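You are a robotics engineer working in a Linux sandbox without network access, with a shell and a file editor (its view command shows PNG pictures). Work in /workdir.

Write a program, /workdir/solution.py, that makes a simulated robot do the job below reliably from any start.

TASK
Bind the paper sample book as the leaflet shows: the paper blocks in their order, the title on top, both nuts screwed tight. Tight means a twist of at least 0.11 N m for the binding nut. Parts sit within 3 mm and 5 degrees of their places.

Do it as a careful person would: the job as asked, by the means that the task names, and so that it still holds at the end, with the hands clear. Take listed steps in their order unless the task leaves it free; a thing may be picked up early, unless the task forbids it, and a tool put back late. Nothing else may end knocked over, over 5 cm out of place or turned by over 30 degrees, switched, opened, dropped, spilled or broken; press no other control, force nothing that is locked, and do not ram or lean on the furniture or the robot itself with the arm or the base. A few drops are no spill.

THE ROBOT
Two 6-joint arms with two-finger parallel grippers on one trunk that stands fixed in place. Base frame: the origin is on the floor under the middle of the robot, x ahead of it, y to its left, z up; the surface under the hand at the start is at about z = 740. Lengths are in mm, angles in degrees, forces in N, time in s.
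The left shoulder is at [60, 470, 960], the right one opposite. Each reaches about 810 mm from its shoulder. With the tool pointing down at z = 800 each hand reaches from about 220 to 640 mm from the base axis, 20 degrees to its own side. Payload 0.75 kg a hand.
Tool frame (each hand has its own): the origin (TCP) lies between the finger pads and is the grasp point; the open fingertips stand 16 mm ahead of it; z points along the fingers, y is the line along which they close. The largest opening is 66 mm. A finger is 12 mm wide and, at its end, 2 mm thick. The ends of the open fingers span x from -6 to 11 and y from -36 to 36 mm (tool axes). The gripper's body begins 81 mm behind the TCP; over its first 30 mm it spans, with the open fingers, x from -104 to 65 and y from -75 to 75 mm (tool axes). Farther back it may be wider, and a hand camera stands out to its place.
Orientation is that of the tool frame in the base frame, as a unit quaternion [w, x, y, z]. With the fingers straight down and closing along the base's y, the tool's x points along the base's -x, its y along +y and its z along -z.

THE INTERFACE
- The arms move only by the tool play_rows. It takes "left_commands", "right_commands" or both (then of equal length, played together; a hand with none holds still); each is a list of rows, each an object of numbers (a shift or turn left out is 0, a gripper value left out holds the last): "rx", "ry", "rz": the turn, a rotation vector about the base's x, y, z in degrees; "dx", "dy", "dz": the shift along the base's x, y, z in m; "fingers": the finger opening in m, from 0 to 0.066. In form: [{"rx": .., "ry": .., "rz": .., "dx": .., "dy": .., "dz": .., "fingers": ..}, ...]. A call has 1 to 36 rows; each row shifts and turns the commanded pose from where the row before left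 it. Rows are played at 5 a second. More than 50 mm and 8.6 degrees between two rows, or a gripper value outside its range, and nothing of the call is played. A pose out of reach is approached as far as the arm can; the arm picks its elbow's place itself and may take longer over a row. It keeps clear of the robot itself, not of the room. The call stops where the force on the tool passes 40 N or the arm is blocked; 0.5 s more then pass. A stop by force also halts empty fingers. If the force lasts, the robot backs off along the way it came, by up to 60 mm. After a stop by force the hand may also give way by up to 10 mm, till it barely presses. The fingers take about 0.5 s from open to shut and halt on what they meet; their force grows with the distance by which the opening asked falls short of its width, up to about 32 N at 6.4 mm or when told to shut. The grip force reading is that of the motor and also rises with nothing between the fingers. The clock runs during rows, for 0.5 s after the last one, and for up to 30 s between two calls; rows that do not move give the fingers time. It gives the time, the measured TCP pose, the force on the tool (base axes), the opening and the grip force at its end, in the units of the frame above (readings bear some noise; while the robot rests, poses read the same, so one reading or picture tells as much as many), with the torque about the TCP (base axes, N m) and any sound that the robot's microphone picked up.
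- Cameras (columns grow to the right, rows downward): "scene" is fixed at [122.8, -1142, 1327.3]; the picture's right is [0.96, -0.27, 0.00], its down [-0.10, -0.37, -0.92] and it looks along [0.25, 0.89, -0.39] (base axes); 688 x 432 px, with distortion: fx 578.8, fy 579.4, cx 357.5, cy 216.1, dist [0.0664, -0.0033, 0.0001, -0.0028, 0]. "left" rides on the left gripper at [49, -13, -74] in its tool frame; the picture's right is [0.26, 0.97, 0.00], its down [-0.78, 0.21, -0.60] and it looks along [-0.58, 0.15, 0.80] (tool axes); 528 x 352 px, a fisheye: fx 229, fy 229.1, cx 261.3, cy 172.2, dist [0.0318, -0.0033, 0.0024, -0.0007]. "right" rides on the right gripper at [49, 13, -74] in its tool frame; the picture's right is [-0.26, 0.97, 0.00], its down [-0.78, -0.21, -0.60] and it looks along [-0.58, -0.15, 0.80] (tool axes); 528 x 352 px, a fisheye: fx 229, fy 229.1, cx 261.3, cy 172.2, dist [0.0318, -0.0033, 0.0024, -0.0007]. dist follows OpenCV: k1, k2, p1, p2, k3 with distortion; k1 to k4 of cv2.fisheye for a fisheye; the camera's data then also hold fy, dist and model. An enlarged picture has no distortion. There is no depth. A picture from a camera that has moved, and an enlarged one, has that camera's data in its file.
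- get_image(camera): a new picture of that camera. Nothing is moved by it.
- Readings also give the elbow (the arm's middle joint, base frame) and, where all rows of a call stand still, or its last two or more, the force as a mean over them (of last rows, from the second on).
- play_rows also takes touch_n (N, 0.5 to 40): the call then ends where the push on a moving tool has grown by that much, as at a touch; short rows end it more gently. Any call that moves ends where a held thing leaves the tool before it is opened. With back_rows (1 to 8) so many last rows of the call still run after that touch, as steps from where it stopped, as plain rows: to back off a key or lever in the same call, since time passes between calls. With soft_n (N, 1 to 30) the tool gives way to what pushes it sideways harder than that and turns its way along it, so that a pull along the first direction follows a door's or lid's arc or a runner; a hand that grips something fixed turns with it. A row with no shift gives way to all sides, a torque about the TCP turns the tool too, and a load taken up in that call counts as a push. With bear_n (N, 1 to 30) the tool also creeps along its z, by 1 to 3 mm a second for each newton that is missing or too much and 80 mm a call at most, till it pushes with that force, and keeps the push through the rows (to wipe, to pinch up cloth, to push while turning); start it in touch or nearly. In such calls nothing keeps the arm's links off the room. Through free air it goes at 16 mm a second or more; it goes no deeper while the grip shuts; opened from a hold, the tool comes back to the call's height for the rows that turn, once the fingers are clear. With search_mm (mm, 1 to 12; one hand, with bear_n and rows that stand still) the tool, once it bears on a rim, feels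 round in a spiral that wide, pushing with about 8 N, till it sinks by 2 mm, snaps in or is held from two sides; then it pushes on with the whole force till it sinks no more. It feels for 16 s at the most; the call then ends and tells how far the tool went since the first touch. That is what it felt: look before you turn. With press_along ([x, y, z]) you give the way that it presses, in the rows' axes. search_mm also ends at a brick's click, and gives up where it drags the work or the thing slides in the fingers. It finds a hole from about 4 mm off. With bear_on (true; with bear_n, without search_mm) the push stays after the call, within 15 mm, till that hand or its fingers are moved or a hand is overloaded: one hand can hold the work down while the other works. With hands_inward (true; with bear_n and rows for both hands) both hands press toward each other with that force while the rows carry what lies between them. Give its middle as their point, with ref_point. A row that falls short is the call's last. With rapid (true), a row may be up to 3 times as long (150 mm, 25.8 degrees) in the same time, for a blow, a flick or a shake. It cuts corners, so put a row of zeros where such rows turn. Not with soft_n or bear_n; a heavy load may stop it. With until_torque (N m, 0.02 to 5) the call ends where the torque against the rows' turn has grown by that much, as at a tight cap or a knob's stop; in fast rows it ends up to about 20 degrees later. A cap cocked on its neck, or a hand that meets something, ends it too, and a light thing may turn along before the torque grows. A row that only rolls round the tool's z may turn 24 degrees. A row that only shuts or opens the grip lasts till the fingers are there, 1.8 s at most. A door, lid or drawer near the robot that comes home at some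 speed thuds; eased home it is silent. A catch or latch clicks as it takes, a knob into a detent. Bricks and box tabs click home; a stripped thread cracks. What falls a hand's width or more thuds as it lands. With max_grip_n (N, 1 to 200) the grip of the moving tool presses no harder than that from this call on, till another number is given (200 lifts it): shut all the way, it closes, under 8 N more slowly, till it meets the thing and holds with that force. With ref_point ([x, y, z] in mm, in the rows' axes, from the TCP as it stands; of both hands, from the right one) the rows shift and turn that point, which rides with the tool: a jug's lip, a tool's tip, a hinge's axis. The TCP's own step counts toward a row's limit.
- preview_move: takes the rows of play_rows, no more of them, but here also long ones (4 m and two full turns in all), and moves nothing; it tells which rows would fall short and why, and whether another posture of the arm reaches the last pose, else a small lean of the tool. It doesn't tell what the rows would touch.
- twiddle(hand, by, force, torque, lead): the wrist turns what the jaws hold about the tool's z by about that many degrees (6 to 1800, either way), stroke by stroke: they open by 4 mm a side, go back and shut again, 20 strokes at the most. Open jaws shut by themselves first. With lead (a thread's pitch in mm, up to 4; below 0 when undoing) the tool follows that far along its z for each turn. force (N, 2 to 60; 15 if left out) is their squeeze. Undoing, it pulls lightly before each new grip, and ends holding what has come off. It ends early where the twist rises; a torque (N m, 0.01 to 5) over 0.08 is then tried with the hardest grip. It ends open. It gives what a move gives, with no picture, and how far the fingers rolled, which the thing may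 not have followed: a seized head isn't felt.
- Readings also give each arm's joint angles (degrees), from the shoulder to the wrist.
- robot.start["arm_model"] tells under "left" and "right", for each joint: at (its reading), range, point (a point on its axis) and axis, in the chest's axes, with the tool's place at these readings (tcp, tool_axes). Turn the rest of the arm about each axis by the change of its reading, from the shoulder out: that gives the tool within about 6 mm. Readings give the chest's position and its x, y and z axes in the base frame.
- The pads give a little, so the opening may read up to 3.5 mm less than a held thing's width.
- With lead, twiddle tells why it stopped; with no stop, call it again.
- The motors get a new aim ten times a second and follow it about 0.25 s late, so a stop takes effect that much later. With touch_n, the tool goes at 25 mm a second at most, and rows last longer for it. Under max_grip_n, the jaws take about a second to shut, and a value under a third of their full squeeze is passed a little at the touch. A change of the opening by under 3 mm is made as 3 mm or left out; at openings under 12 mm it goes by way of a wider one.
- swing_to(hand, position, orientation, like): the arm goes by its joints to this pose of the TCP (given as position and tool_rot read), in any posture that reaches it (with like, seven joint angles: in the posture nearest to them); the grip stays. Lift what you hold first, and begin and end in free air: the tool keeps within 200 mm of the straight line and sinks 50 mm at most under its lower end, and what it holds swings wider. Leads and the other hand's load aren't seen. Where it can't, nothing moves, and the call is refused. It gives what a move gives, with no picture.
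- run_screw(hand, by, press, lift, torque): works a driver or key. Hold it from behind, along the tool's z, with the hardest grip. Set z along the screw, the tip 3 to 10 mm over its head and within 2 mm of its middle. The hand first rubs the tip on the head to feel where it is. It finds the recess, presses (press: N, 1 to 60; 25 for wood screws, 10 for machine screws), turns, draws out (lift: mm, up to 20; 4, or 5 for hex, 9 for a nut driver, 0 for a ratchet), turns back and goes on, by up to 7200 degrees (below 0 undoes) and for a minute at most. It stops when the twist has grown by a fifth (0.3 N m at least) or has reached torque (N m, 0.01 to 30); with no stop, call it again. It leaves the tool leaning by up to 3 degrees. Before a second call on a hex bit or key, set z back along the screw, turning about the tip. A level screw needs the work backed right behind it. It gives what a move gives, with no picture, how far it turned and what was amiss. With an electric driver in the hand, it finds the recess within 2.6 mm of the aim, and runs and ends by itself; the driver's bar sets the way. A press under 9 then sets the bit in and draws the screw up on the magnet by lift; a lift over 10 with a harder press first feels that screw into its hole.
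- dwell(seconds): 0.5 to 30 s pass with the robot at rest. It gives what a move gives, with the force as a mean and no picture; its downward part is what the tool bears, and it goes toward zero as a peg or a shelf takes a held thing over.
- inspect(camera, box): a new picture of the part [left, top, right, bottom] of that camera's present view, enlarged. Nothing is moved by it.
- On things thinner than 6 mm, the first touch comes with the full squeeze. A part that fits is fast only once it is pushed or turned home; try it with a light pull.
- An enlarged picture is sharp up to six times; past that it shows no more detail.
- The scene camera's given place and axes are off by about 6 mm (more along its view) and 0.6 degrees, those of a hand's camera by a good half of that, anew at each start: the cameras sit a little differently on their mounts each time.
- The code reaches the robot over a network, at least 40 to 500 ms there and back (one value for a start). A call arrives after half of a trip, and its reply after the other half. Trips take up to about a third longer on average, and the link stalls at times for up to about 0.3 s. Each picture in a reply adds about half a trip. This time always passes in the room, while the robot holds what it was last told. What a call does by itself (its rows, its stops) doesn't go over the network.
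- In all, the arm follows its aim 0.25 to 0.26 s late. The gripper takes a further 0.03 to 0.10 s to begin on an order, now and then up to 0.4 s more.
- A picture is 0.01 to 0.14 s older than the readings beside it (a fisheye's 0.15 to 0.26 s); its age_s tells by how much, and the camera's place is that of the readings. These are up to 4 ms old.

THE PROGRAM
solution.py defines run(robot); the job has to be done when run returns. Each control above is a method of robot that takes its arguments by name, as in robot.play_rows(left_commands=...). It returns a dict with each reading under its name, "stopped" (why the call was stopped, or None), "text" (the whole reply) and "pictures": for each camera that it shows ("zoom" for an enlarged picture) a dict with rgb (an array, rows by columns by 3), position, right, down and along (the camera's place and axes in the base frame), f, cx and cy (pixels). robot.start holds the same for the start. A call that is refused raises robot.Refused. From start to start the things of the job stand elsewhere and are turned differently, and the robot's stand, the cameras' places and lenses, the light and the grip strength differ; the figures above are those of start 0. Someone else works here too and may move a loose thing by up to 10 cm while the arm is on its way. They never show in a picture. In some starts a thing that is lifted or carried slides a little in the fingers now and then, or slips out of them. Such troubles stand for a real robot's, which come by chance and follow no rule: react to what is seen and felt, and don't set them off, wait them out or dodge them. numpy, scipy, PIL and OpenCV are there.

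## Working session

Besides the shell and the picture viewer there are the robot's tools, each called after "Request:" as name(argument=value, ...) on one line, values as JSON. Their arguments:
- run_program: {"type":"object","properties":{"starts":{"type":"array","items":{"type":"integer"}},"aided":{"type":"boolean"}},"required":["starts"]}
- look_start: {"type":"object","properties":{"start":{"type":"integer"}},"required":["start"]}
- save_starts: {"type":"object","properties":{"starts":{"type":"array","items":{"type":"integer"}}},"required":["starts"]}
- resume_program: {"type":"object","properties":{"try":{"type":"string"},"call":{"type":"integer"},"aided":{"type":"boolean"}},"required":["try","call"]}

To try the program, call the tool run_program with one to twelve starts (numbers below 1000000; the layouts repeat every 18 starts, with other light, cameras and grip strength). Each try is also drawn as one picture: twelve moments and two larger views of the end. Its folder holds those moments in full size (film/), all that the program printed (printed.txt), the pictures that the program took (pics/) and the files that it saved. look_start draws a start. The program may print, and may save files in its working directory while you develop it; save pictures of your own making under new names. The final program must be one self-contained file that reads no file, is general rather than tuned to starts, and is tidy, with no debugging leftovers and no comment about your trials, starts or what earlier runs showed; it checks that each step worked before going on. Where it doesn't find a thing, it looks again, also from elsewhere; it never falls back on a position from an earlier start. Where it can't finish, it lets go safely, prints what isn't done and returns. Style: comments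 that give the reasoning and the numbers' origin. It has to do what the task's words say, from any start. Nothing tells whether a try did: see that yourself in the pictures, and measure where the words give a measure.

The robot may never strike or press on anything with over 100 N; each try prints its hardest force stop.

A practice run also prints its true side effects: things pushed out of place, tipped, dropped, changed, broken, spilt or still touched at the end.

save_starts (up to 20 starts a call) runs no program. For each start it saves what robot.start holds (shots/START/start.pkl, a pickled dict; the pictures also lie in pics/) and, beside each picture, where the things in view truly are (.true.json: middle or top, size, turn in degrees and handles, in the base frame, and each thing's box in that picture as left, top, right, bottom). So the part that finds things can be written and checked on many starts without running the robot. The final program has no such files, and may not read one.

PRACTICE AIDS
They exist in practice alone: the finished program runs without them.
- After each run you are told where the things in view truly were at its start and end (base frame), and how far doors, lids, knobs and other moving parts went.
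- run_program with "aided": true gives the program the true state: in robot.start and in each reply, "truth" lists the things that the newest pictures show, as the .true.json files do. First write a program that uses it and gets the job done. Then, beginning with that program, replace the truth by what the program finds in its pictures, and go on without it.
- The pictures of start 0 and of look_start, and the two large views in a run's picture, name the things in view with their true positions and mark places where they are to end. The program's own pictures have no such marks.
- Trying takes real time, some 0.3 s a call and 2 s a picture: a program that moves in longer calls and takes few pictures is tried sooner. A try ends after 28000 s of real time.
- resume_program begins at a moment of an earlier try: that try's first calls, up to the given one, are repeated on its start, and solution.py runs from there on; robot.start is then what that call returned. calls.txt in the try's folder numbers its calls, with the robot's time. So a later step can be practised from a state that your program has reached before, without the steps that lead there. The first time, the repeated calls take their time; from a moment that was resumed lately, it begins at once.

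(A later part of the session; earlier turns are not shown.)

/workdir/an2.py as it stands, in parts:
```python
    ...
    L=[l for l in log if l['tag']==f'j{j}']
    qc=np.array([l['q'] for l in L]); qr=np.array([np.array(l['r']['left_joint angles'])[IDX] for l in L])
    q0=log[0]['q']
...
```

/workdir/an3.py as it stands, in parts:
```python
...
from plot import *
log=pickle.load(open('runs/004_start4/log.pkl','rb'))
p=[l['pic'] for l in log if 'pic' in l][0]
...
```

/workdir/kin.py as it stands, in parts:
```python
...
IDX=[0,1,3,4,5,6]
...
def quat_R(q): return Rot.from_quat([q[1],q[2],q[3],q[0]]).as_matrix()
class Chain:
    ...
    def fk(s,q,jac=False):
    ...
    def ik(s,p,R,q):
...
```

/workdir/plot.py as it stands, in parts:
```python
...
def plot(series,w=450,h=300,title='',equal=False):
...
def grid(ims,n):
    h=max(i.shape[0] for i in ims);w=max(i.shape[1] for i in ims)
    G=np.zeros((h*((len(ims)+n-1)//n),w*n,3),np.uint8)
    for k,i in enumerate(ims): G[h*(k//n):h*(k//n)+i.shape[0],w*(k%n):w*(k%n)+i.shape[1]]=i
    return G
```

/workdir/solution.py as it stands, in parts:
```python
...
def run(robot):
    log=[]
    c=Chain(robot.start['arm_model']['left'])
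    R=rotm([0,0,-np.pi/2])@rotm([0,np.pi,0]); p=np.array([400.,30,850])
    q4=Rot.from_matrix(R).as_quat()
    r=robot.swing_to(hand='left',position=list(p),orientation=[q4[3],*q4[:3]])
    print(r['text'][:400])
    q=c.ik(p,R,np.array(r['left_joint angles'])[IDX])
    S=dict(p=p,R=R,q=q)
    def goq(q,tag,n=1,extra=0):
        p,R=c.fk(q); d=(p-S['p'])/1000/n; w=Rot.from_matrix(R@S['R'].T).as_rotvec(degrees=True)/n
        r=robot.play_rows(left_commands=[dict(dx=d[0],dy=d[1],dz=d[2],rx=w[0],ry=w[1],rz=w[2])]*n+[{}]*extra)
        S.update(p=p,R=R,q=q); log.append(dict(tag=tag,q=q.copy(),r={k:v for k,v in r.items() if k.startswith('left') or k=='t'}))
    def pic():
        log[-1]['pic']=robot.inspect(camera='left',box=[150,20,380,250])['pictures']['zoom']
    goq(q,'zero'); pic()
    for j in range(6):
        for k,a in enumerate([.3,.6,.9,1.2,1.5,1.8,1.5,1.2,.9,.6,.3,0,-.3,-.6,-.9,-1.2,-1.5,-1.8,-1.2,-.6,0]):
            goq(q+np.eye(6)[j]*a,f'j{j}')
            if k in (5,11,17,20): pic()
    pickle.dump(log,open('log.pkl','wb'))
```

View /workdir/view/a.png

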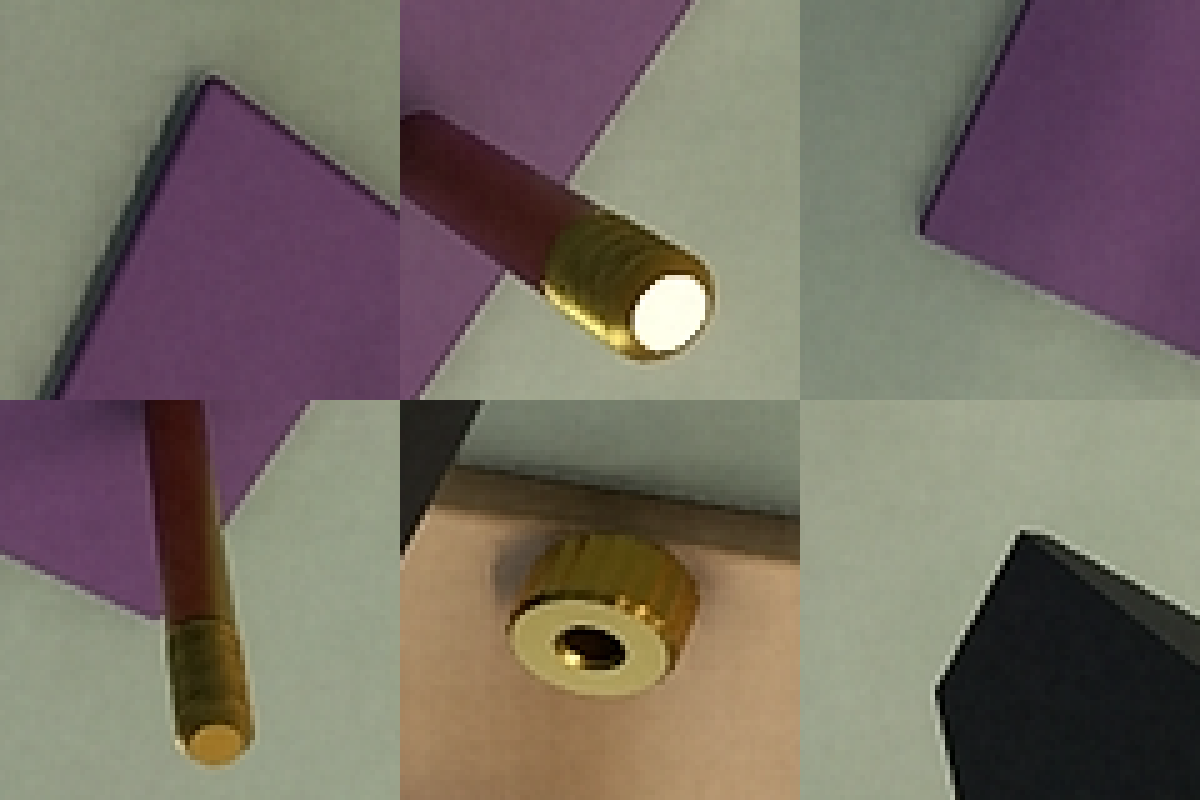

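```bash
cd /workdir; cat > vis.py <<'E'
import numpy as np, cv2
from scipy import ndimage
from scipy.spatial.transform import Rotation as Rot
def rotm(v): return Rot.from_rotvec(v).as_matrix()
def pose(R=None,p=(0,0,0)):
    T=np.eye(4)
    if R is not None: T[:3,:3]=R
    T[:3,3]=p; return T
def inv(T): return pose(T[:3,:3].T,-T[:3,:3].T@T[:3,3])
def app(T,P): return np.asarray(P,float)@T[:3,:3].T+T[:3,3]
def vec(T): return np.r_[T[:3,3],Rot.from_matrix(T[:3,:3]).as_rotvec(degrees=True)]
def unvec(v): return pose(rotm(np.radians(v[3:])),v[:3])
def flat(x,y,z,yaw): return pose(rotm([0,0,np.radians(yaw)]),(x,y,z))
class View:
    def __init__(s,p):
        s.rgb=p['rgb']; s.h,s.w=s.rgb.shape[:2]
        s.T=pose(Rot.from_matrix(np.array([p['right'],p['down'],p['along']]).T).as_matrix(),p['position'])
        s.f=np.array([p['f'],p.get('fy',p['f'])]); s.c=np.array([p['cx'],p['cy']])
        s.model=p.get('model'); s.k=p.get('dist'); s._f=None
    def project(s,P):
        P=np.asarray(P,float)
        if s.model=='fisheye':
            r=np.hypot(P[...,0],P[...,1])+1e-9; t=np.arctan2(r,P[...,2]); k=s.k
            xy=P[...,:2]*(t*(1+k[0]*t**2+k[1]*t**4+k[2]*t**6+k[3]*t**8)/r)[...,None]
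        else:
            xy=P[...,:2]/np.maximum(P[...,2:],1e-3)
            if s.model:
                k=s.k; x,y=xy[...,0],xy[...,1]; r2=x*x+y*y; g=1+k[0]*r2+k[1]*r2*r2
                xy=np.stack([x*g+2*k[2]*x*y+k[3]*(r2+2*x*x),y*g+k[2]*(r2+2*y*y)+2*k[3]*x*y],-1)
        return xy*s.f+s.c
    def feat(s):
        if s._f is None:
            L=np.log(s.rgb.astype(np.float32)+12)
            m=L.mean(2,keepdims=True); s._f=L-0.7*m
        return s._f
def seg(a,b,step=3.):
    a,b=np.array(a,float),np.array(b,float); L=np.linalg.norm(b-a); n=max(2,int(L/step))
    t=(np.arange(n)+.5)/n
    return np.hstack([a+t[:,None]*(b-a),np.tile((b-a)/L,(n,1))])
def ring(c,r,n=24):
    a=np.arange(n)*2*np.pi/n; u=np.c_[np.cos(a),np.sin(a),0*a]
    return np.hstack([c+r*u,np.c_[-u[:,1],u[:,0],0*a]])
def slab(eye,a,b,z1,z0,step=3.):
    out=[]
    for sx in(-1,1):
        z=z0 if eye[0]*sx>a else z1; out.append(seg((sx*a,-b+2,z),(sx*a,b-2,z),step))
        z=z0 if eye[1]*sx>b else z1; out.append(seg((-a+2,sx*b,z),(a-2,sx*b,z),step))
    return np.vstack(out)
def rod(eye,x,y,r,z0,z1,step=2.):
    d=np.array([eye[0]-x,eye[1]-y]); D=np.linalg.norm(d); a0=np.arctan2(d[1],d[0]); h=np.arccos(min(1,r/D))
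    return np.vstack([seg((x+r*np.cos(a),y+r*np.sin(a),z0),(x+r*np.cos(a),y+r*np.sin(a),z1),step) for a in(a0-h,a0+h)])
def edges(v,T,S,w):
    P=app(T,S[:,:3]); u=v.project(P); t=v.project(P+0.1*S[:,3:6]@T[:3,:3].T)-u
    t/=np.linalg.norm(t,axis=1,keepdims=True)+1e-12; n=np.c_[-t[:,1],t[:,0]]
    d=np.arange(-w-2,w+2.01,.5); F=v.feat(); prof=0
    for o in(-1.5,0,1.5):
        g=(u[:,None]+d[None,:,None]*n[:,None]+o*t[:,None]).astype(np.float32)
        prof=prof+cv2.remap(F,g[...,0],g[...,1],cv2.INTER_LINEAR,borderMode=cv2.BORDER_REPLICATE)/3
    G=np.linalg.norm(ndimage.gaussian_filter1d(prof,1.5,axis=1,order=1),axis=2)*2
    peak=np.zeros_like(G,bool); peak[:,3:-3]=(G[:,3:-3]>=G[:,2:-4])&(G[:,3:-3]>G[:,4:-2])
    i=np.clip(np.argmax(G*peak*np.exp(-.5*(d/w)**2),1),1,len(d)-2); k=np.arange(len(i))
    a,b,c=G[k,i-1],G[k,i],G[k,i+1]
    off=d[i]+.25*(a-c)/np.minimum(a-2*b+c,-1e-9)
    ok=(b>.03)&peak[k,i]&(u>3).all(1)&(u<[v.w-4,v.h-4]).all(1)&(P[:,2]>5)
    return u+off[:,None]*n,n,ok
def fit(v,T,model,widths=(12,8,5,3,2,2)):
    for w in widths:
        S=model(inv(T)[:3,3]); m,n,ok=edges(v,T,S,w); P=S[ok,:3]; m=m[ok]; n=n[ok]
        for it in range(4):
            res=lambda T:((v.project(app(T,P))-m)*n).sum(1)
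            r=res(T); J=np.array([(res(T@unvec(e*.01))-r)/.01 for e in np.eye(6)]).T
            W=1/(1+(r/(w/5))**2)**(2 if it else 1)
            H=J.T@(J*W[:,None]); T=T@unvec(-np.linalg.solve(H+1e-3*np.eye(6),J.T@(W*r)))
    return T,res(T),ok,S
def draw(v,T,S,k=2,col=(0,0,255)):
    im=cv2.resize(v.rgb[:,:,::-1],None,fx=k,fy=k,interpolation=cv2.INTER_CUBIC)
    for u in v.project(app(T,S[:,:3])):
        if np.abs(u).max()<5000: cv2.circle(im,tuple(int(x) for x in (u+.5)*k),1,col,-1)
    return im
E
cat > an4.py <<'E'
import pickle
from plot import *
from vis import *
from scipy.optimize import least_squares
np.set_printoptions(precision=2,suppress=True,linewidth=200)
log=[l for l in pickle.load(open('runs/004_start4/log.pkl','rb')) if 'pic' in l]
V=[View(l['pic']) for l in log]
g=np.array([63.5,30,3,40,18,2.5,56,1.6])
def model(eye,g=g):
    return np.vstack([slab(eye,63.5,30,g[2],0)]+[rod(eye,s*g[3],g[4],g[5],8,42) for s in(-1,1)]+[ring(np.array([s*g[3],g[4],g[6]]),g[7],16) for s in(-1,1)])
v=V[0]
obj=np.array([[-63.5,-30,3],[-63.5,30,3],[63.5,-30,3],[-40,18,56],[40,18,56]]); uv=np.array([[307,15],[442,116],[164,315],[428,192],[283,389.]])
K=np.array([[v.f[0],0,v.c[0]],[0,v.f[0],v.c[1]],[0,0,1]])
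_,rv,tv=cv2.solvePnP(obj,uv,K,None,flags=cv2.SOLVEPNP_SQPNP)
T=pose(rotm(rv.ravel()),tv.ravel())
T,r,ok,S=fit(v,T,model); print(np.median(abs(r)),vec(v.T@T))
cv2.imwrite('view/a.png',draw(v,T,S))
W=v.T@T; Ts=[]
for v,l in zip(V,log):
    T,r,ok,S=fit(v,inv(v.T)@W,model,(20,15,12,8,5,3,2,2)); Ts.append(T)
Tw=flat(412,30,740,-102)
for rep in range(3):
    obs=[]
    for v,T in zip(V,Ts):
        eye=inv(T)[:3,3]; m,n,ok=edges(v,T,model(eye,g),2); obs.append((eye,m,n,ok))
    def res(x):
        gg=np.r_[g[:2],x[:6]]
        return np.concatenate([(((v.project(app(T@unvec(x[6+6*i:12+6*i]),model(e,gg)[:,:3]))-m)*n).sum(1))[ok] for i,(v,T,(e,m,n,ok)) in enumerate(zip(V,Ts,obs))])
    s=least_squares(res,np.r_[g[2:],np.zeros(6*len(V))],loss='cauchy',f_scale=.3,max_nfev=8)
    g[2:]=s.x[:6]; Ts=[T@unvec(s.x[6+6*i:12+6*i]) for i,T in enumerate(Ts)]
    print(g,np.median(abs(s.fun)))
for v,l,T in zip(V,log,Ts):
    C=Tw@inv(T)
    tcp=np.r_[np.array(l['r']['left_position']),1]
    print(l['tag'],np.array(l['r']['left_joint angles']),'cam true-read',C[:3,3]-v.T[:3,3],Rot.from_matrix(C[:3,:3]@v.T[:3,:3].T).as_rotvec(degrees=True),'tcp',(C@inv(v.T)@tcp-tcp)[:3])
E
python3 an4.py
```

```text
0.09018697986742553 [ 408.31   30.94  738.28   -1.95    0.03 -103.9 ]
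[63.5  30.    2.98 40.04 18.15  2.75 56.21  1.87] 0.08865841788321885
[63.5  30.    2.97 40.02 18.08  2.84 56.3   1.97] 0.06671677378939551
[63.5  30.    3.17 40.01 18.03  2.83 56.52  1.98] 0.06535227687606171
zero [ 52.5  48.7   0.   55.2  -0.2  77.6 -37.6] cam true-read [-2.29 -4.61  1.9 ] [ 0.89 -1.41  1.89] tcp [ 1.11 -2.97  1.52]
j0 [ 53.9  48.8   0.   55.1   0.1  77.3 -37.8] cam true-read [-2.27 -4.26  1.82] [ 0.91 -1.39  1.96] tcp [ 1.16 -2.63  1.39]
j0 [ 52.4  48.9   0.   55.1   0.1  77.1 -37.9] cam true-read [-2.67 -4.41  1.57] [ 0.89 -1.42  1.88] tcp [ 0.74 -2.8   1.2 ]
j0 [ 50.6  48.9   0.   54.9  -0.1  77.5 -38. ] cam true-read [-2.83 -4.67  1.59] [ 0.92 -1.43  1.9 ] tcp [ 0.59 -2.96  1.23]
j0 [ 52.1  48.9   0.   55.   -0.1  77.5 -37.7] cam true-read [-2.01 -3.79  1.62] [ 0.93 -1.38  1.98] tcp [ 1.42 -2.07  1.21]
j1 [ 52.2  50.4   0.   55.   -0.1  77.4 -37.7] cam true-read [-2.44 -4.51  1.65] [ 0.96 -1.44  1.87] tcp [ 0.96 -2.8   1.22]
j1 [ 52.2  50.4   0.   54.8  -0.1  77.4 -37.7] cam true-read [-2.53 -4.35  1.57] [ 1.05 -1.38  1.87] tcp [ 0.79 -2.52  1.05]
j1 [ 52.2  48.3   0.   55.    0.   77.2 -37.7] cam true-read [-2.58 -4.51  1.6 ] [ 0.86 -1.41  1.9 ] tcp [ 0.83 -2.88  1.25]
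j1 [ 52.2  48.6   0.   55.1   0.   77.2 -37.7] cam true-read [-2.29 -4.3   1.81] [ 0.85 -1.42  1.89] tcp [ 1.13 -2.7   1.48]
j2 [ 52.4  49.    0.   55.9  -0.1  77.6 -37.6] cam true-read [-2.48 -4.42  1.6 ] [ 0.92 -1.45  1.89] tcp [ 0.97 -2.76  1.22]
j2 [ 52.4  49.    0.   54.8   0.1  77.7 -37.7] cam true-read [-2.44 -4.2   1.5 ] [ 0.93 -1.41  1.9 ] tcp [ 0.97 -2.51  1.08]
j2 [ 52.3  49.1   0.   53.1   0.2  77.5 -37.7] cam true-read [-2.53 -4.36  1.52] [ 0.84 -1.37  1.95] tcp [ 0.9  -2.76  1.17]
j2 [ 52.3  49.1   0.   55.    0.2  77.  -37.8] cam true-read [-2.36 -4.42  2.04] [ 0.86 -1.42  1.88] tcp [ 1.04 -2.83  1.68]
j3 [ 52.3  49.1   0.   54.8   1.5  77.5 -37.8] cam true-read [-2.44 -4.38  1.56] [ 0.96 -1.36  1.93] tcp [ 0.95 -2.7   1.06]
j3 [ 52.3  49.2   0.   54.8   0.2  77.3 -37.7] cam true-read [-2.55 -4.37  1.55] [ 0.91 -1.43  1.9 ] tcp [ 0.9  -2.71  1.15]
j3 [ 52.3  49.2   0.   54.8  -1.7  77.5 -37.7] cam true-read [-2.47 -4.44  1.48] [ 0.82 -1.46  1.86] tcp [ 0.94 -2.85  1.23]
j3 [ 52.3  49.2   0.   54.8   0.1  77.4 -37.9] cam true-read [-2.24 -4.12  1.74] [ 0.94 -1.48  1.88] tcp [ 1.23 -2.43  1.35]
j4 [ 52.3  49.2   0.   54.8  -0.1  79.3 -37.9] cam true-read [-2.54 -4.55  1.58] [ 0.9  -1.48  1.89] tcp [ 0.95 -2.94  1.19]
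j4 [ 52.3  49.2   0.   54.8   0.1  77.5 -38. ] cam true-read [-2.57 -4.23  1.62] [ 0.89 -1.44  1.91] tcp [ 0.88 -2.59  1.24]
j4 [ 52.3  49.2   0.   54.5   0.2  75.9 -38. ] cam true-read [-2.71 -3.99  1.8 ] [ 0.95 -1.31  1.9 ] tcp [ 0.58 -2.27  1.33]
j4 [ 52.3  49.2   0.   55.2   0.2  76.7 -38. ] cam true-read [-2.28 -4.31  1.6 ] [ 0.89 -1.39  1.89] tcp [ 1.1  -2.67  1.21]
j5 [ 52.3  49.2   0.   55.    0.   77.4 -36.3] cam true-read [-2.38 -4.4   1.66] [ 0.9  -1.44  1.89] tcp [ 1.04 -2.73  1.31]
j5 [ 52.3  49.2   0.   55.    0.2  77.3 -37.7] cam true-read [-2.58 -4.43  1.49] [ 0.93 -1.42  1.91] tcp [ 0.85 -2.74  1.07]
j5 [ 52.3  49.2   0.   54.9   0.2  77.5 -39.4] cam true-read [-2.64 -4.31  1.63] [ 0.91 -1.42  1.9 ] tcp [ 0.79 -2.7   1.19]
j5 [ 52.3  49.2   0.   55.    0.2  77.4 -38.3] cam true-read [-2.6  -4.55  1.68] [ 0.9  -1.42  1.9 ] tcp [ 0.83 -2.92  1.26]
```

```bash
cd /workdir
cat > solution.py <<'E'
import numpy as np, sys, pickle
sys.path.insert(0,'/workdir')
from kin import *
def run(robot):
    log=[]
    c=Chain(robot.start['arm_model']['left'])
    R=rotm([0,0,-np.pi/2])@rotm([0,np.pi,0]); p=np.array([370.,30,850])
    q4=Rot.from_matrix(R).as_quat()
    r=robot.swing_to(hand='left',position=list(p),orientation=[q4[3],*q4[:3]])
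    def go(tag,rows):
        r=robot.play_rows(left_commands=rows)
        log.append(dict(tag=tag,r={k:v for k,v in r.items() if k.startswith('left') or k=='t'}))
    for k in range(8): go('zero',[{}])
    for k in range(12): go('tiny',[dict(dx=0.00002*(-1)**k)])
    for k in range(16): go('z10',[dict(dz=0.01*(-1)**k)])
    for k in range(12): go('z20slow',[dict(dz=0.002*(-1)**k)]*10)
    for k in range(12): go('z20settle',[dict(dz=0.02*(-1)**k)]+[{}]*5)
    for k in range(16): go('x3',[dict(dx=0.003*(-1)**k)])
    for k in range(20): go('down1',[dict(dz=-0.001)])
    pickle.dump(log,open('log.pkl','wb'))
E
cat > an5.py <<'E'
import pickle,sys,glob
from kin import *
from plot import *
log=pickle.load(open(sorted(glob.glob('runs/*/log.pkl'))[-1],'rb'))
ims=[]
for tag in dict.fromkeys(l['tag'] for l in log):
    L=[l for l in log if l['tag']==tag]; t=np.arange(len(L))
    P=np.array([l['r']['left_position'] for l in L]); Q=np.array([np.array(l['r']['left_joint angles'])[IDX] for l in L])
    ims.append(plot([(t,P[:,i]-P[0,i]) for i in range(2)],400,220,title=tag+' xy'))
    ims.append(plot([(t,Q[:,i]-Q[0,i]) for i in range(6)],400,220,title='red0 green1 blue2 orange3 mag4 grey5'))
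    print(tag,P[:,2])
cv2.imwrite('view/a.png',grid(ims,4))
E
```

```text
(no output)
```

Request:
run_program(starts=[4])

```text
start 4: the program ran to its end; ended at 115 s after 97 calls; force stops 0; side effects: none; picture: runs/005_start4/film.png
truly, at the start (base frame, mm): back cover middle [412.0, 30.0, 768.0], turned -102.0 degrees; blue paper block middle [399.0, -279.0, 760.0], turned -90.0 degrees; green paper block middle [305.0, 299.0, 760.0], turned -84.0 degrees; yellow paper block middle [494.0, 320.0, 760.0], turned -87.0 degrees; pink paper block middle [304.0, -281.0, 760.0], turned -90.0 degrees; white paper block middle [399.0, 309.0, 760.0], turned -84.0 degrees; front cover middle [494.0, -277.0, 757.0], turned -92.0 degrees; binding nut middle [479.0, 193.0, 753.0], turned 4.0 degrees; binding nut middle [330.0, -154.0, 753.0], turned 28.0 degrees; cover board middle [389.0, -269.0, 748.0], turned -89.0 degrees; paper board middle [390.0, 298.0, 748.0], turned -84.0 degrees; sample book leaflet middle [701.0, -46.0, 873.0], turned -82.0 degrees
truly, at the end (base frame, mm): back cover middle [412.0, 30.0, 768.0], turned -102.0 degrees; blue paper block middle [399.0, -279.0, 760.0], turned -90.0 degrees; green paper block middle [305.0, 299.0, 760.0], turned -84.0 degrees; yellow paper block middle [494.0, 320.0, 760.0], turned -87.0 degrees; pink paper block middle [304.0, -281.0, 760.0], turned -90.0 degrees; white paper block middle [399.0, 309.0, 760.0], turned -84.0 degrees; front cover middle [494.0, -277.0, 757.0], turned -92.0 degrees; binding nut middle [479.0, 193.0, 753.0], turned 4.0 degrees; binding nut middle [330.0, -154.0, 753.0], turned 28.0 degrees; paper board middle [390.0, 298.0, 748.0], turned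 -84.0 degrees; cover board middle [389.0, -269.0, 748.0], turned -89.0 degrees; sample book leaflet middle [701.0, -46.0, 873.0], turned -82.0 degrees
```

```bash
cd /workdir; python3 an5.py
```

```text
zero [844.9 844.4 844.2 844.  843.9 844.1 843.9 843.8]
tiny [843.6 843.4 843.2 843.1 843.  842.8 842.7 842.6 842.5 842.4 842.3 842.2]
z10 [842.3 842.3 842.3 842.2 842.4 842.5 844.5 843.7 843.4 843.5 843.8 842.8
 842.8 841.8 842.1 841.1]
z20slow [845.9 843.5 848.7 843.2 848.2 844.3 848.7 843.7 847.4 844.7 847.9 844.7]
z20settle [850.2 845.1 852.2 845.6 847.3 842.4 848.7 842.  846.6 840.8 846.1 845.1]
x3 [842.9 842.2 840.9 839.5 841.  841.  841.2 841.2 841.1 841.1 841.  840.9
 840.8 840.5 840.5 839. ]
down1 [837.9 837.8 837.8 837.7 837.7 837.4 837.3 836.1 835.9 835.4 835.2 833.8
 833.  832.  831.8 831.3 830.2 829.2 826.6 826.6]
```

View /workdir/view/a.png

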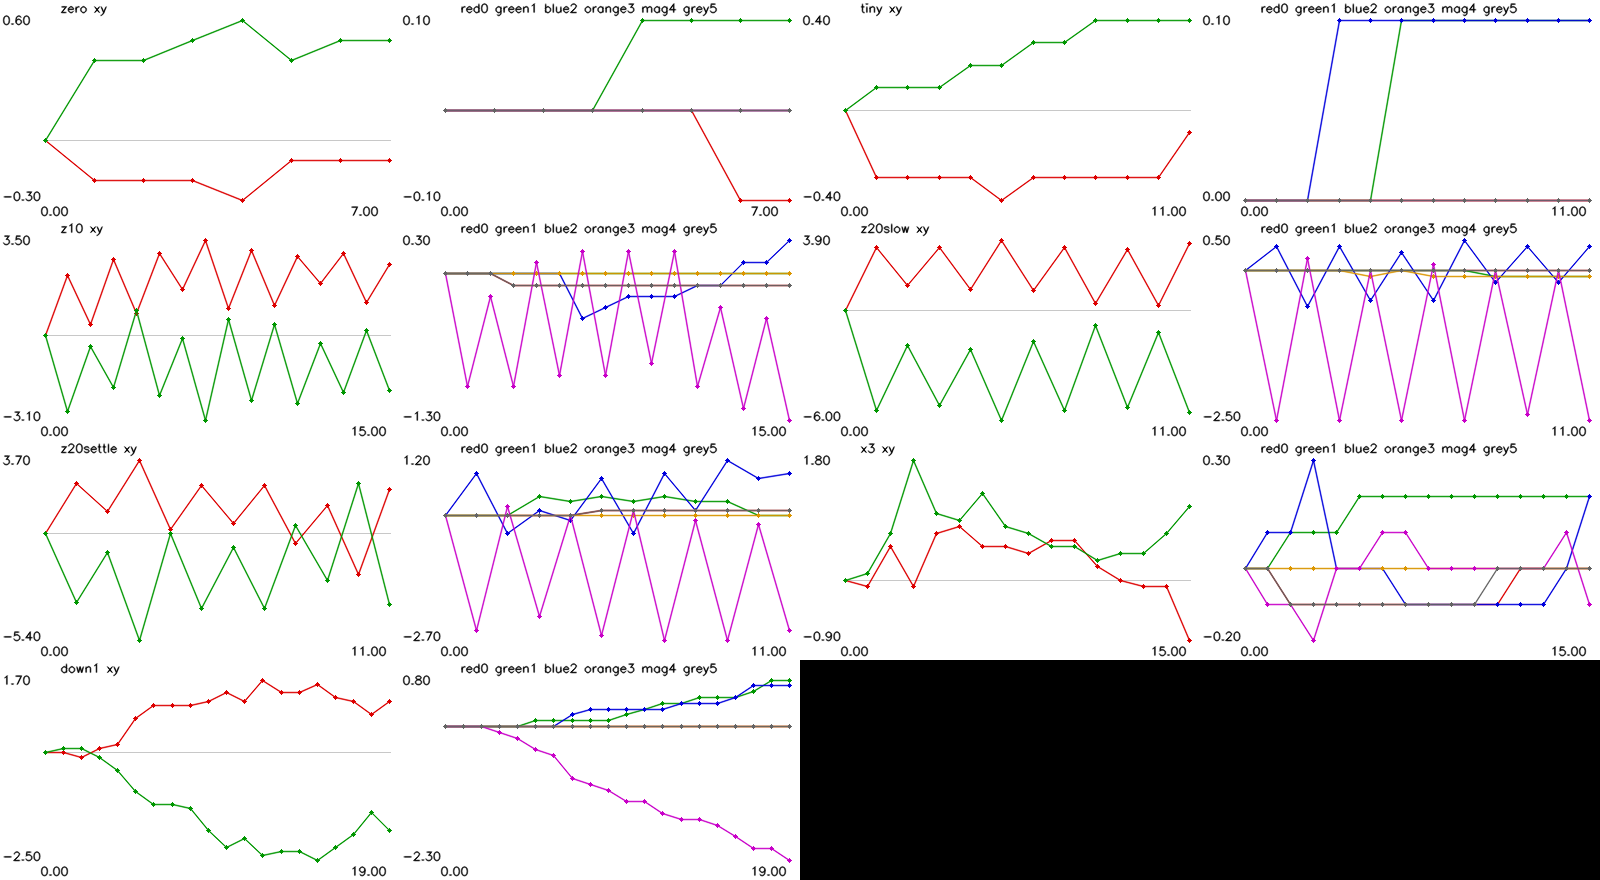

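```bash
cd /workdir; cat > solution.py <<'E'
import numpy as np, sys, pickle, json
sys.path.insert(0,'/workdir')
from kin import *
def run(robot):
    log=[]; rng=np.random.default_rng(1)
    things={t['name']:t for t in robot.start['truth']} if isinstance(robot.start['truth'],list) else None
    print(str(robot.start['truth'])[:300])
    A={}
    for h,sg in (('left',1),('right',-1)):
        c=Chain(robot.start['arm_model'][h])
        R=rotm([0,0,-sg*np.pi/2])@rotm([0,np.pi,0]); p=np.array([400.,300*sg,900])
        q4=Rot.from_matrix(R).as_quat()
        r=robot.swing_to(hand=h,position=list(p),orientation=[q4[3],*q4[:3]])
        A[h]=dict(c=c,p=p,R=R,q=c.ik(p,R,np.array(r[h+'_joint angles'])[IDX]),sg=sg)
    for k in range(30):
        goal={}
        for h,S in A.items():
            sg=S['sg']
            while True:
                p=np.array([rng.uniform(280,520),sg*rng.uniform(170,380),rng.uniform(810,900)])
                if k>=24 and h=='left': p=np.array([rng.uniform(330,420),rng.uniform(20,90),rng.uniform(830,880)])
                if k>=24 and h=='right': p[1]=-350
                R=rotm(np.r_[rng.uniform(-.2,.2,2),0])@rotm([0,0,-sg*np.pi/2+rng.uniform(-.3,.3)+(sg*np.pi if 12<=k<18 else sg*np.pi/2 if 18<=k<24 else 0)])@rotm([0,np.pi,0])
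                w=p-200*R[:,2]-[60,470*sg,960]
                if np.linalg.norm(w)<580: break
            q=S['c'].ik(p,R,S['q']); goal[h]=q
        n=max(4,int(max(np.abs(goal[h]-A[h]['q']).max() for h in A)/5)+1)
        for a in range(0,n,36):
            rows={}
            for h,S in A.items():
                rows[h+'_commands']=[]
                for i in range(a,min(n,a+36)):
                    p,R=S['c'].fk(S['q']+(goal[h]-S['q'])*(i+1)/n)
                    d=(p-S['p'])/1000; w=Rot.from_matrix(R@S['R'].T).as_rotvec(degrees=True); S.update(p=p,R=R)
                    rows[h+'_commands'].append(dict(dx=d[0],dy=d[1],dz=d[2],rx=w[0],ry=w[1],rz=w[2]))
            r=robot.play_rows(**rows)
        if r['stopped']: print(r['stopped'])
        r2=robot.dwell(seconds=0.5)
        for h,S in A.items():
            e=dict(h=h,qc=goal[h],q0=S['q'],r={k[len(h)+1:]:v for k,v in r.items() if k.startswith(h+'_')},r2={k[len(h)+1:]:v for k,v in r2.items() if k.startswith(h+'_')})
            S['q']=goal[h]
            e['pic']=robot.inspect(camera=h,box=[130,0,400,230])['pictures']['zoom']
            if k%3==0: e['raw']=robot.get_image(camera=h)['pictures'][h]
            log.append(e)
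    pickle.dump(log,open('log.pkl','wb'))
E
```

```text
(no output)
```

Request:
run_program(starts=[4,12], aided=true)

```text
start 4: the program ran to its end; ended at 129 s after 142 calls; force stops 0; side effects: none; picture: runs/006_start4/film.png
truly, at the start (base frame, mm): back cover middle [412.0, 30.0, 768.0], turned -102.0 degrees; blue paper block middle [399.0, -279.0, 760.0], turned -90.0 degrees; green paper block middle [305.0, 299.0, 760.0], turned -84.0 degrees; yellow paper block middle [494.0, 320.0, 760.0], turned -87.0 degrees; pink paper block middle [304.0, -281.0, 760.0], turned -90.0 degrees; white paper block middle [399.0, 309.0, 760.0], turned -84.0 degrees; front cover middle [494.0, -277.0, 757.0], turned -92.0 degrees; binding nut middle [479.0, 193.0, 753.0], turned 4.0 degrees; binding nut middle [330.0, -154.0, 753.0], turned 28.0 degrees; cover board middle [389.0, -269.0, 748.0], turned -89.0 degrees; paper board middle [390.0, 298.0, 748.0], turned -84.0 degrees; sample book leaflet middle [701.0, -46.0, 873.0], turned -82.0 degrees
truly, at the end (base frame, mm): back cover middle [412.0, 30.0, 768.0], turned -102.0 degrees; blue paper block middle [399.0, -279.0, 760.0], turned -90.0 degrees; green paper block middle [305.0, 299.0, 760.0], turned -84.0 degrees; yellow paper block middle [494.0, 320.0, 760.0], turned -87.0 degrees; pink paper block middle [304.0, -281.0, 760.0], turned -90.0 degrees; white paper block middle [399.0, 309.0, 760.0], turned -84.0 degrees; front cover middle [494.0, -277.0, 757.0], turned -92.0 degrees; binding nut middle [479.0, 193.0, 753.0], turned 4.0 degrees; binding nut middle [330.0, -154.0, 753.0], turned 28.0 degrees; cover board middle [389.0, -269.0, 748.0], turned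 -89.0 degrees; paper board middle [390.0, 298.0, 748.0], turned -84.0 degrees; sample book leaflet middle [701.0, -46.0, 873.0], turned -82.0 degrees
[{'name': 'back cover', 'centre': [412.0, 30.0, 768.0], 'size': [127.0, 60.0, 56.0], 'yaw': -102.0, 'tilt': 0, 'foot_top_z': [740.0, 796.0]}, {'name': 'blue paper block', 'centre': [399.0, -279.0, 760.0], 'size': [125.0, 58.0, 8.0], 'yaw': -90.0, 'tilt': 0, 'foot_top_z': [756.0, 764.0]}, {'name': 'g

start 12: the program ran to its end; ended at 124 s after 142 calls; force stops 0; side effects: none; picture: runs/006_start12/film.png
truly, at the start (base frame, mm): back cover middle [423.0, 13.0, 768.0], turned -50.0 degrees; blue paper block middle [394.0, -319.0, 760.0], turned -95.0 degrees; green paper block middle [310.0, 309.0, 760.0], turned -91.0 degrees; yellow paper block middle [500.0, 309.0, 760.0], turned -93.0 degrees; pink paper block middle [299.0, -313.0, 760.0], turned -95.0 degrees; white paper block middle [405.0, 309.0, 760.0], turned -90.0 degrees; front cover middle [489.0, -326.0, 757.0], turned -97.0 degrees; binding nut middle [332.0, 406.0, 753.0], turned 110.0 degrees; binding nut middle [491.0, -196.0, 753.0], turned 131.0 degrees; cover board middle [385.0, -309.0, 748.0], turned -94.0 degrees; paper board middle [394.0, 299.0, 748.0], turned -90.0 degrees
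truly, at the end (base frame, mm): back cover middle [423.0, 13.0, 768.0], turned -50.0 degrees; blue paper block middle [394.0, -319.0, 760.0], turned -95.0 degrees; green paper block middle [310.0, 309.0, 760.0], turned -91.0 degrees; yellow paper block middle [500.0, 309.0, 760.0], turned -93.0 degrees; pink paper block middle [299.0, -313.0, 760.0], turned -95.0 degrees; white paper block middle [405.0, 309.0, 760.0], turned -90.0 degrees; front cover middle [489.0, -326.0, 757.0], turned -97.0 degrees; binding nut middle [332.0, 406.0, 753.0], turned 110.0 degrees; binding nut middle [491.0, -196.0, 753.0], turned 131.0 degrees; cover board middle [385.0, -309.0, 748.0], turned -94.0 degrees; paper board middle [394.0, 299.0, 748.0], turned -90.0 degrees; sample book leaflet middle [687.0, 125.0, 873.0], turned -97.0 degrees
[{'name': 'back cover', 'centre': [423.0, 13.0, 768.0], 'size': [127.0, 60.0, 56.0], 'yaw': -50.0, 'tilt': 0, 'foot_top_z': [740.0, 796.0]}, {'name': 'blue paper block', 'centre': [394.0, -319.0, 760.0], 'size': [125.0, 58.0, 8.0], 'yaw': -95.0, 'tilt': 0, 'foot_top_z': [756.0, 764.0]}, {'name': 'gr
```

```bash
cd /workdir; ls runs
```

```text
002_start6
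003_start0
004_start4
005_start4
006_start12
006_start4
```

```bash
cd /workdir; cat > an6.py <<'E'
import pickle
from kin import *
from plot import *
np.set_printoptions(precision=2,suppress=True,linewidth=200)
ims=[]
D={}
for s in (4,12):
    log=pickle.load(open(f'runs/006_start{s}/log.pkl','rb')); st=pickle.load(open(f'shots/{s}/start.pkl','rb'))
    for h in ('left','right'):
        c=Chain(st['arm_model'][h]); L=[l for l in log if l['h']==h]
        qc=np.array([l['qc'] for l in L]); dq=qc-np.array([l['q0'] for l in L])
        q=np.array([np.array(l['r2']['joint angles'])[IDX] for l in L]); q1=np.array([np.array(l['r']['joint angles'])[IDX] for l in L])
        lag=q-qc
        reach=np.array([np.hypot(*(np.array(l['r2']['position'])[:2]-c.pt[0][:2])) for l in L])
        D[s,h]=(dq,lag,reach)
        print(s,h,'settle',np.abs(q-q1).max(0))
        for sg in (1,-1):
            print('   ',sg,np.array([lag[dq[:,j]*sg>2.5,j].mean() for j in range(6)]),np.array([lag[dq[:,j]*sg>2.5,j].std() for j in range(6)]))
for j in range(6): ims.append(plot([(np.clip(d[0][:,j],-20,20),d[1][:,j],0) for d in D.values()],400,260,title=f'lag j{j} vs step'))
for j in (1,2): ims.append(plot([(d[2][abs(d[0][:,j])>2.5],d[1][abs(d[0][:,j])>2.5,j],0) for d in D.values()],400,260,title=f'lag j{j} vs reach'))
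cv2.imwrite('view/a.png',grid(ims,4))
E
python3 an6.py
```

```text
4 left settle [0.1 0.3 0.5 0.3 0.6 0.3]
    1 [-0.03  0.42 -0.04 -0.21 -0.23 -0.14] [0.11 0.17 0.29 0.15 0.31 0.23]
    -1 [0.09 1.54 0.73 0.23 0.19 0.14] [0.12 0.5  0.37 0.19 0.21 0.22]
4 right settle [0.2 0.2 0.2 0.3 0.3 0.2]
    1 [-0.25  0.27  0.13 -0.12 -0.28 -0.38] [0.2  0.24 0.24 0.13 0.28 0.15]
    -1 [0.04 1.24 0.85 0.21 0.29 0.08] [0.17 0.36 0.33 0.17 0.24 0.31]
12 left settle [0.2 0.2 0.4 0.2 0.4 0.2]
    1 [-0.09  0.33 -0.1  -0.29 -0.27 -0.19] [0.13 0.15 0.26 0.15 0.21 0.25]
    -1 [0.1  1.71 0.86 0.13 0.13 0.27] [0.13 0.5  0.29 0.12 0.32 0.25]
12 right settle [0.2 0.2 0.3 0.4 0.4 0.6]
    1 [-0.17  0.21  0.2  -0.26 -0.16 -0.14] [0.12 0.12 0.22 0.15 0.19 0.18]
    -1 [0.09 1.28 0.83 0.15 0.05 0.13] [0.12 0.2  0.19 0.11 0.18 0.22]
```

View /workdir/view/a.png

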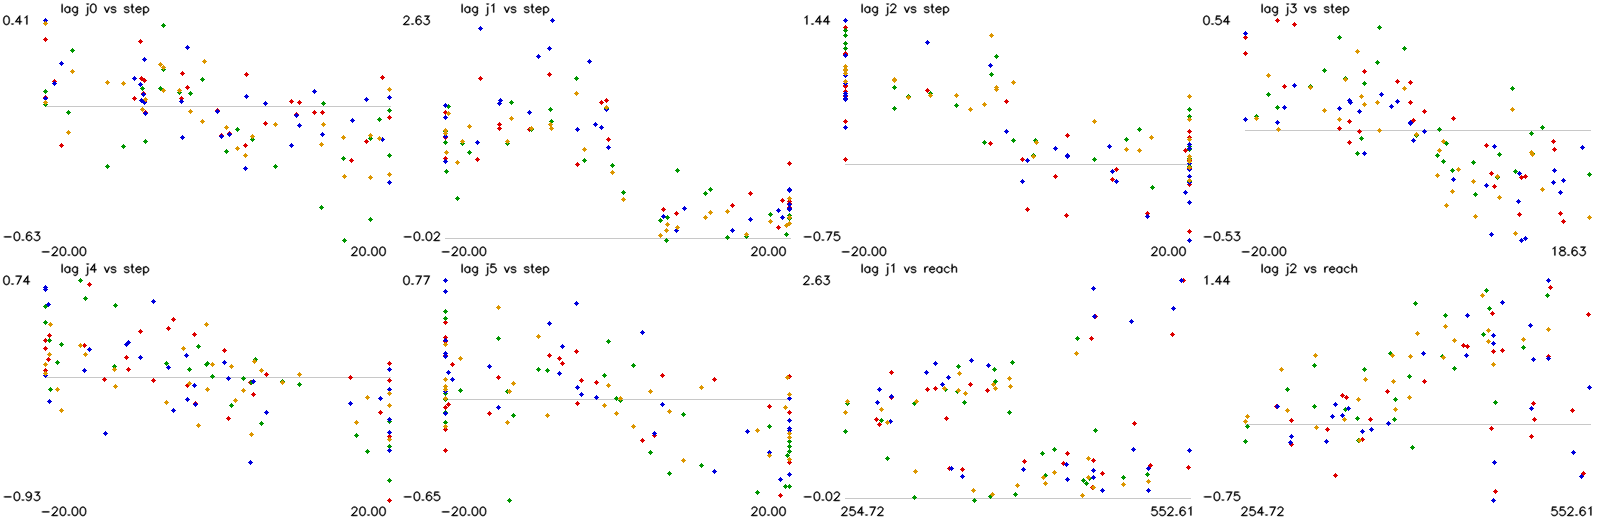

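```bash
cd /workdir; cat > an7.py <<'E'
import pickle,json,sys
from kin import Chain,IDX,quat_R
from plot import *
from vis import *
np.set_printoptions(precision=2,suppress=True,linewidth=200)
def mk(name):
    if name=='back cover':
        return lambda eye:np.vstack([slab(eye,63.5,30,3,0)]+[rod(eye,s*40,18,2.85,8,42) for s in(-1,1)]+[ring(np.array([s*40,18,56.3]),2,16) for s in(-1,1)])
    a,b,t=(63.5,30,3) if 'front' in name else (62.5,29,8)
    return lambda eye:np.vstack([slab(eye,a,b,t,0)]+[ring(np.array([s*40,18,t]),3.6,20) for s in(-1,1)])
COL={'blue':(70,130,200),'green':(80,160,80),'yello':(210,190,50),'pink ':(220,110,140),'white':(200,195,190),'front':(90,45,90),'back ':(90,45,90)}
out={}
for s in (4,12):
    log=pickle.load(open(f'runs/006_start{s}/log.pkl','rb'))
    tr={t['name']:t for t in json.load(open(f'shots/{s}/pics/000_scene.true.json'))['things'] if 'block' in t['name'] or t['name'].endswith('cover')}
    obs=[]; ims=[]
    for k,l in enumerate(log):
        v=View(l['pic']); F=v.feat(); dark=v.rgb.max(2)<55
        for n,t in tr.items():
            W=flat(*t['centre'][:2],t['foot_top_z'][0],t['yaw']); T=inv(v.T)@W; m=mk(n)
            P=app(T,m(inv(T)[:3,3])[:,:3]); u=v.project(P)
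            if (P[:,2]<20).any() or ((u>0)&(u<528)).all(1).mean()<.8 or np.linalg.norm(T[:3,3])>260: continue
            best=None
            for dx in (-12,0,12):
              for dy in (-12,0,12):
                T0=pose(None,np.array([dx,dy,0])*T[2,3]/v.f[0])@T
                try: T1,r,ok,S=fit(v,T0,m,(14,10,6,3,2))
                except Exception as e: continue
                sc=(abs(r)<.6).sum()/len(S)
                if best is None or sc>best[0]: best=(sc,T1,r,S)
            if best and best[0]>.75:
                obs.append(dict(k=k,h=l['h'],n=n,T=best[1],C=v.T,r=l['r2'],sc=best[0],W=W))
                if len(ims)<4 and k>10*len(ims): ims.append(draw(v,best[1],best[3],1))
    print(s,len(obs),np.mean([o['sc'] for o in obs])); out[s]=obs
cv2.imwrite('view/a.png',grid(ims,2))
pickle.dump(out,open('obs.pkl','wb'))
E
time python3 an7.py
```

```text
4 27 0.8469966747847754
12 14 0.8250996042628838
real	0m19.393s
user	0m18.621s
sys	0m0.158s
```

View /workdir/view/a.png

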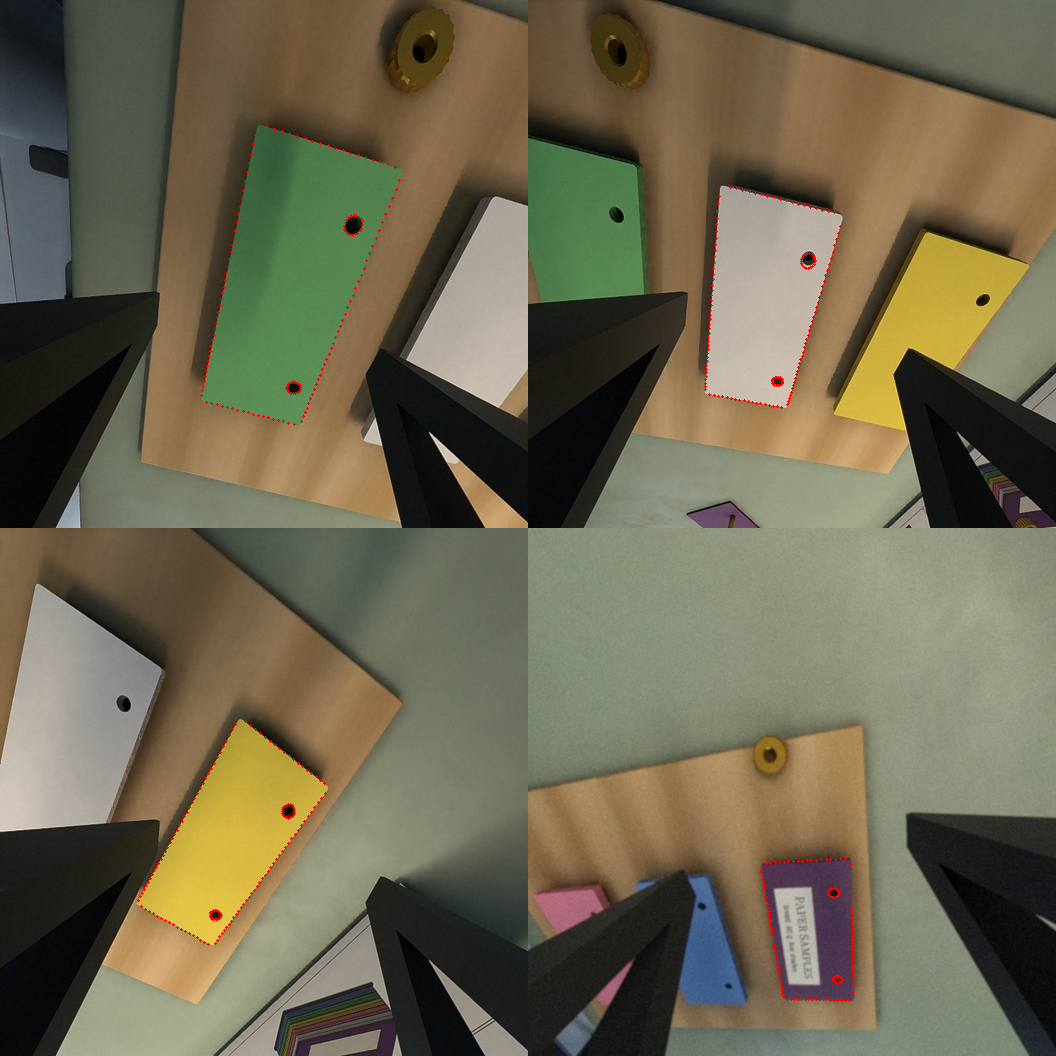

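```bash
cd /workdir; cat > an8.py <<'E'
import pickle,json,sys
from kin import Chain,IDX,quat_R
from plot import *
from vis import *
from scipy.optimize import least_squares
np.set_printoptions(precision=2,suppress=True,linewidth=200)
def mk(name):
    if name=='back cover':
        return lambda eye:np.vstack([slab(eye,63.5,30,3,0)]+[rod(eye,s*40,18,2.85,8,42) for s in(-1,1)]+[ring(np.array([s*40,18,56.3]),2,16) for s in(-1,1)])
    a,b,t=(63.5,30,3) if 'front' in name else (62.5,29,8)
    return lambda eye:np.vstack([slab(eye,a,b,t,0)]+[ring(np.array([s*40,18,t]),3.6,20) for s in(-1,1)])
def torques(c,q):
    p,R,J=c.fk(q,True); m=p-100*R[:,2]
    # gravity moment arms of a mass in the hand
    Jz=J[2]*180/np.pi+np.array([np.cross(J[3:,i],m-p)[2] for i in range(6)])
    return -Jz
OBS={}
for s in (4,12):
  log=pickle.load(open(f'runs/006_start{s}/log.pkl','rb')); st=pickle.load(open(f'shots/{s}/start.pkl','rb'))
  tr={t['name']:t for t in json.load(open(f'shots/{s}/pics/000_scene.true.json'))['things'] if 'block' in t['name'] or t['name'].endswith('cover')}
  names=list(tr)
  for h in ('left','right'):
    c=Chain(st['arm_model'][h]); L=[l for l in log if l['h']==h]; V=[View(l['pic']) for l in L]
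    Xs=[inv(pose(quat_R(l['r2']['tool_rot']),l['r2']['position']))@v.T for l,v in zip(L,V)]
    X=pose(Rot.from_matrix([x[:3,:3] for x in Xs]).mean().as_matrix(),np.mean([x[:3,3] for x in Xs],0))
    Q=[]
    for l,v in zip(L,V):
        T=v.T@inv(X); Q.append(c.ik(T[:3,3],T[:3,:3],l['qc']))
    G=[torques(c,q) for q in Q]
    def cam(x,k):
        p,R=c.fk(Q[k]+x[:6]+x[12:18]*G[k]/np.array([1,400,250,50,50,1])); return pose(R,p)@X@unvec(x[6:12])
    def obj(x,n):
        i=names.index(n); t=tr[n]; d=x[18+3*i:21+3*i]; return flat(t['centre'][0]+d[0],t['centre'][1]+d[1],t['foot_top_z'][0],t['yaw']+d[2])
    x=np.zeros(18+21); obs={}
    for rep in range(3):
        for k,v in enumerate(V):
            for n in names:
                if (k,n) in obs: continue
                T=inv(cam(x,k))@obj(x,n); m=mk(n)
                P=app(T,m(inv(T)[:3,3])[:,:3]); u=v.project(P)
                if (P[:,2]<20).any() or ((u>0)&(u<528)).all(1).mean()<.8 or np.linalg.norm(T[:3,3])>300: continue
                best=None
                for dx in ((-12,0,12) if rep==0 else (0,)):
                  for dy in ((-12,0,12) if rep==0 else (0,)):
                    T0=pose(None,np.array([dx,dy,0])*T[2,3]/v.f[0])@T
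                    try: T1,r,ok,S=fit(v,T0,m,(14,10,6,3,2) if rep==0 else (6,4,3,2))
                    except Exception as e: continue
                    sc=(abs(r)<.8).sum()/len(S)
                    if best is None or sc>best[0]: best=(sc,T1)
                if best and best[0]>.68: obs[k,n]=best[1]
        def res(x,full=False):
            r=np.array([vec(inv(obj(x,n))@cam(x,k)@T) for (k,n),T in obs.items()])
            if full: return r
            return np.r_[(r/[.3,.3,.5,.4,.3,.15]).ravel(),x/np.r_[[2]*6,[3]*3,[.4]*3,[1]*6,[.4,.4,.4]*7]]
        sol=least_squares(res,x,loss='soft_l1',max_nfev=12); x=sol.x
    r=res(x,True); print(s,h,len(obs),'X',vec(X)); print('  off',x[:6],'mount',x[6:12],'flex',x[12:18]); print('  mad',np.median(abs(r),0)*1.48,'raw',np.median(abs(res(0*x,True)),0))
    OBS[s,h]=dict(obs=obs,Q=Q,G=G,x=x,X=X,r=r)
pickle.dump(OBS,open('obs.pkl','wb'))
E
time python3 an8.py
```

```text
4 left 30 X [ 49.03 -12.96 -73.71 -31.21 -24.    72.41]
  off [ 0.65 -0.06  0.38 -1.89 -0.34  2.95] mount [-1.52  2.26 -2.31 -0.28 -0.09 -0.13] flex [ 0.    0.16 -0.35 -0.18  0.14 -0.03]
  mad [0.42 0.42 0.49 0.34 0.36 0.06] raw [0.97 3.14 3.05 1.35 0.85 1.44]
4 right 35 X [ 48.95  13.11 -74.12 -25.64 -33.41 100.75]
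  off [ 1.93 -0.05  0.11 -3.81 -1.43 -0.83] mount [ 1.59 -2.76  1.85  0.19 -0.1  -0.15] flex [-0.    0.04 -0.01  0.05  0.04 -0.02]
  mad [0.33 0.6  0.5  0.47 0.23 0.07] raw [4.04 5.03 4.2  2.75 2.2  4.15]
12 left 26 X [ 48.37 -12.55 -73.76 -31.15 -23.94  72.38]
  off [-0.25  0.76 -0.5  -0.23  1.5   1.59] mount [-4.63 -0.19  5.11 -0.01  0.24  0.15] flex [ 0.   -0.35  0.   -0.41  0.08 -0.11]
  mad [0.43 0.23 0.61 0.16 0.2  0.06] raw [3.59 2.82 5.07 0.91 0.99 1.56]
12 right 16 X [ 48.23  12.91 -74.07 -25.71 -33.36 100.74]
  off [-0.91 -2.4   1.81  3.27 -2.19  2.02] mount [-4.63  0.1   7.27  0.38  0.06  0.18] flex [-0.    0.92 -0.12  0.67  0.32  0.02]
  mad [0.22 0.35 1.13 0.35 0.39 0.17] raw [7.   6.7  3.85 0.68 3.16 5.89]
real	0m40.979s
user	0m39.569s
sys	0m0.556s
```

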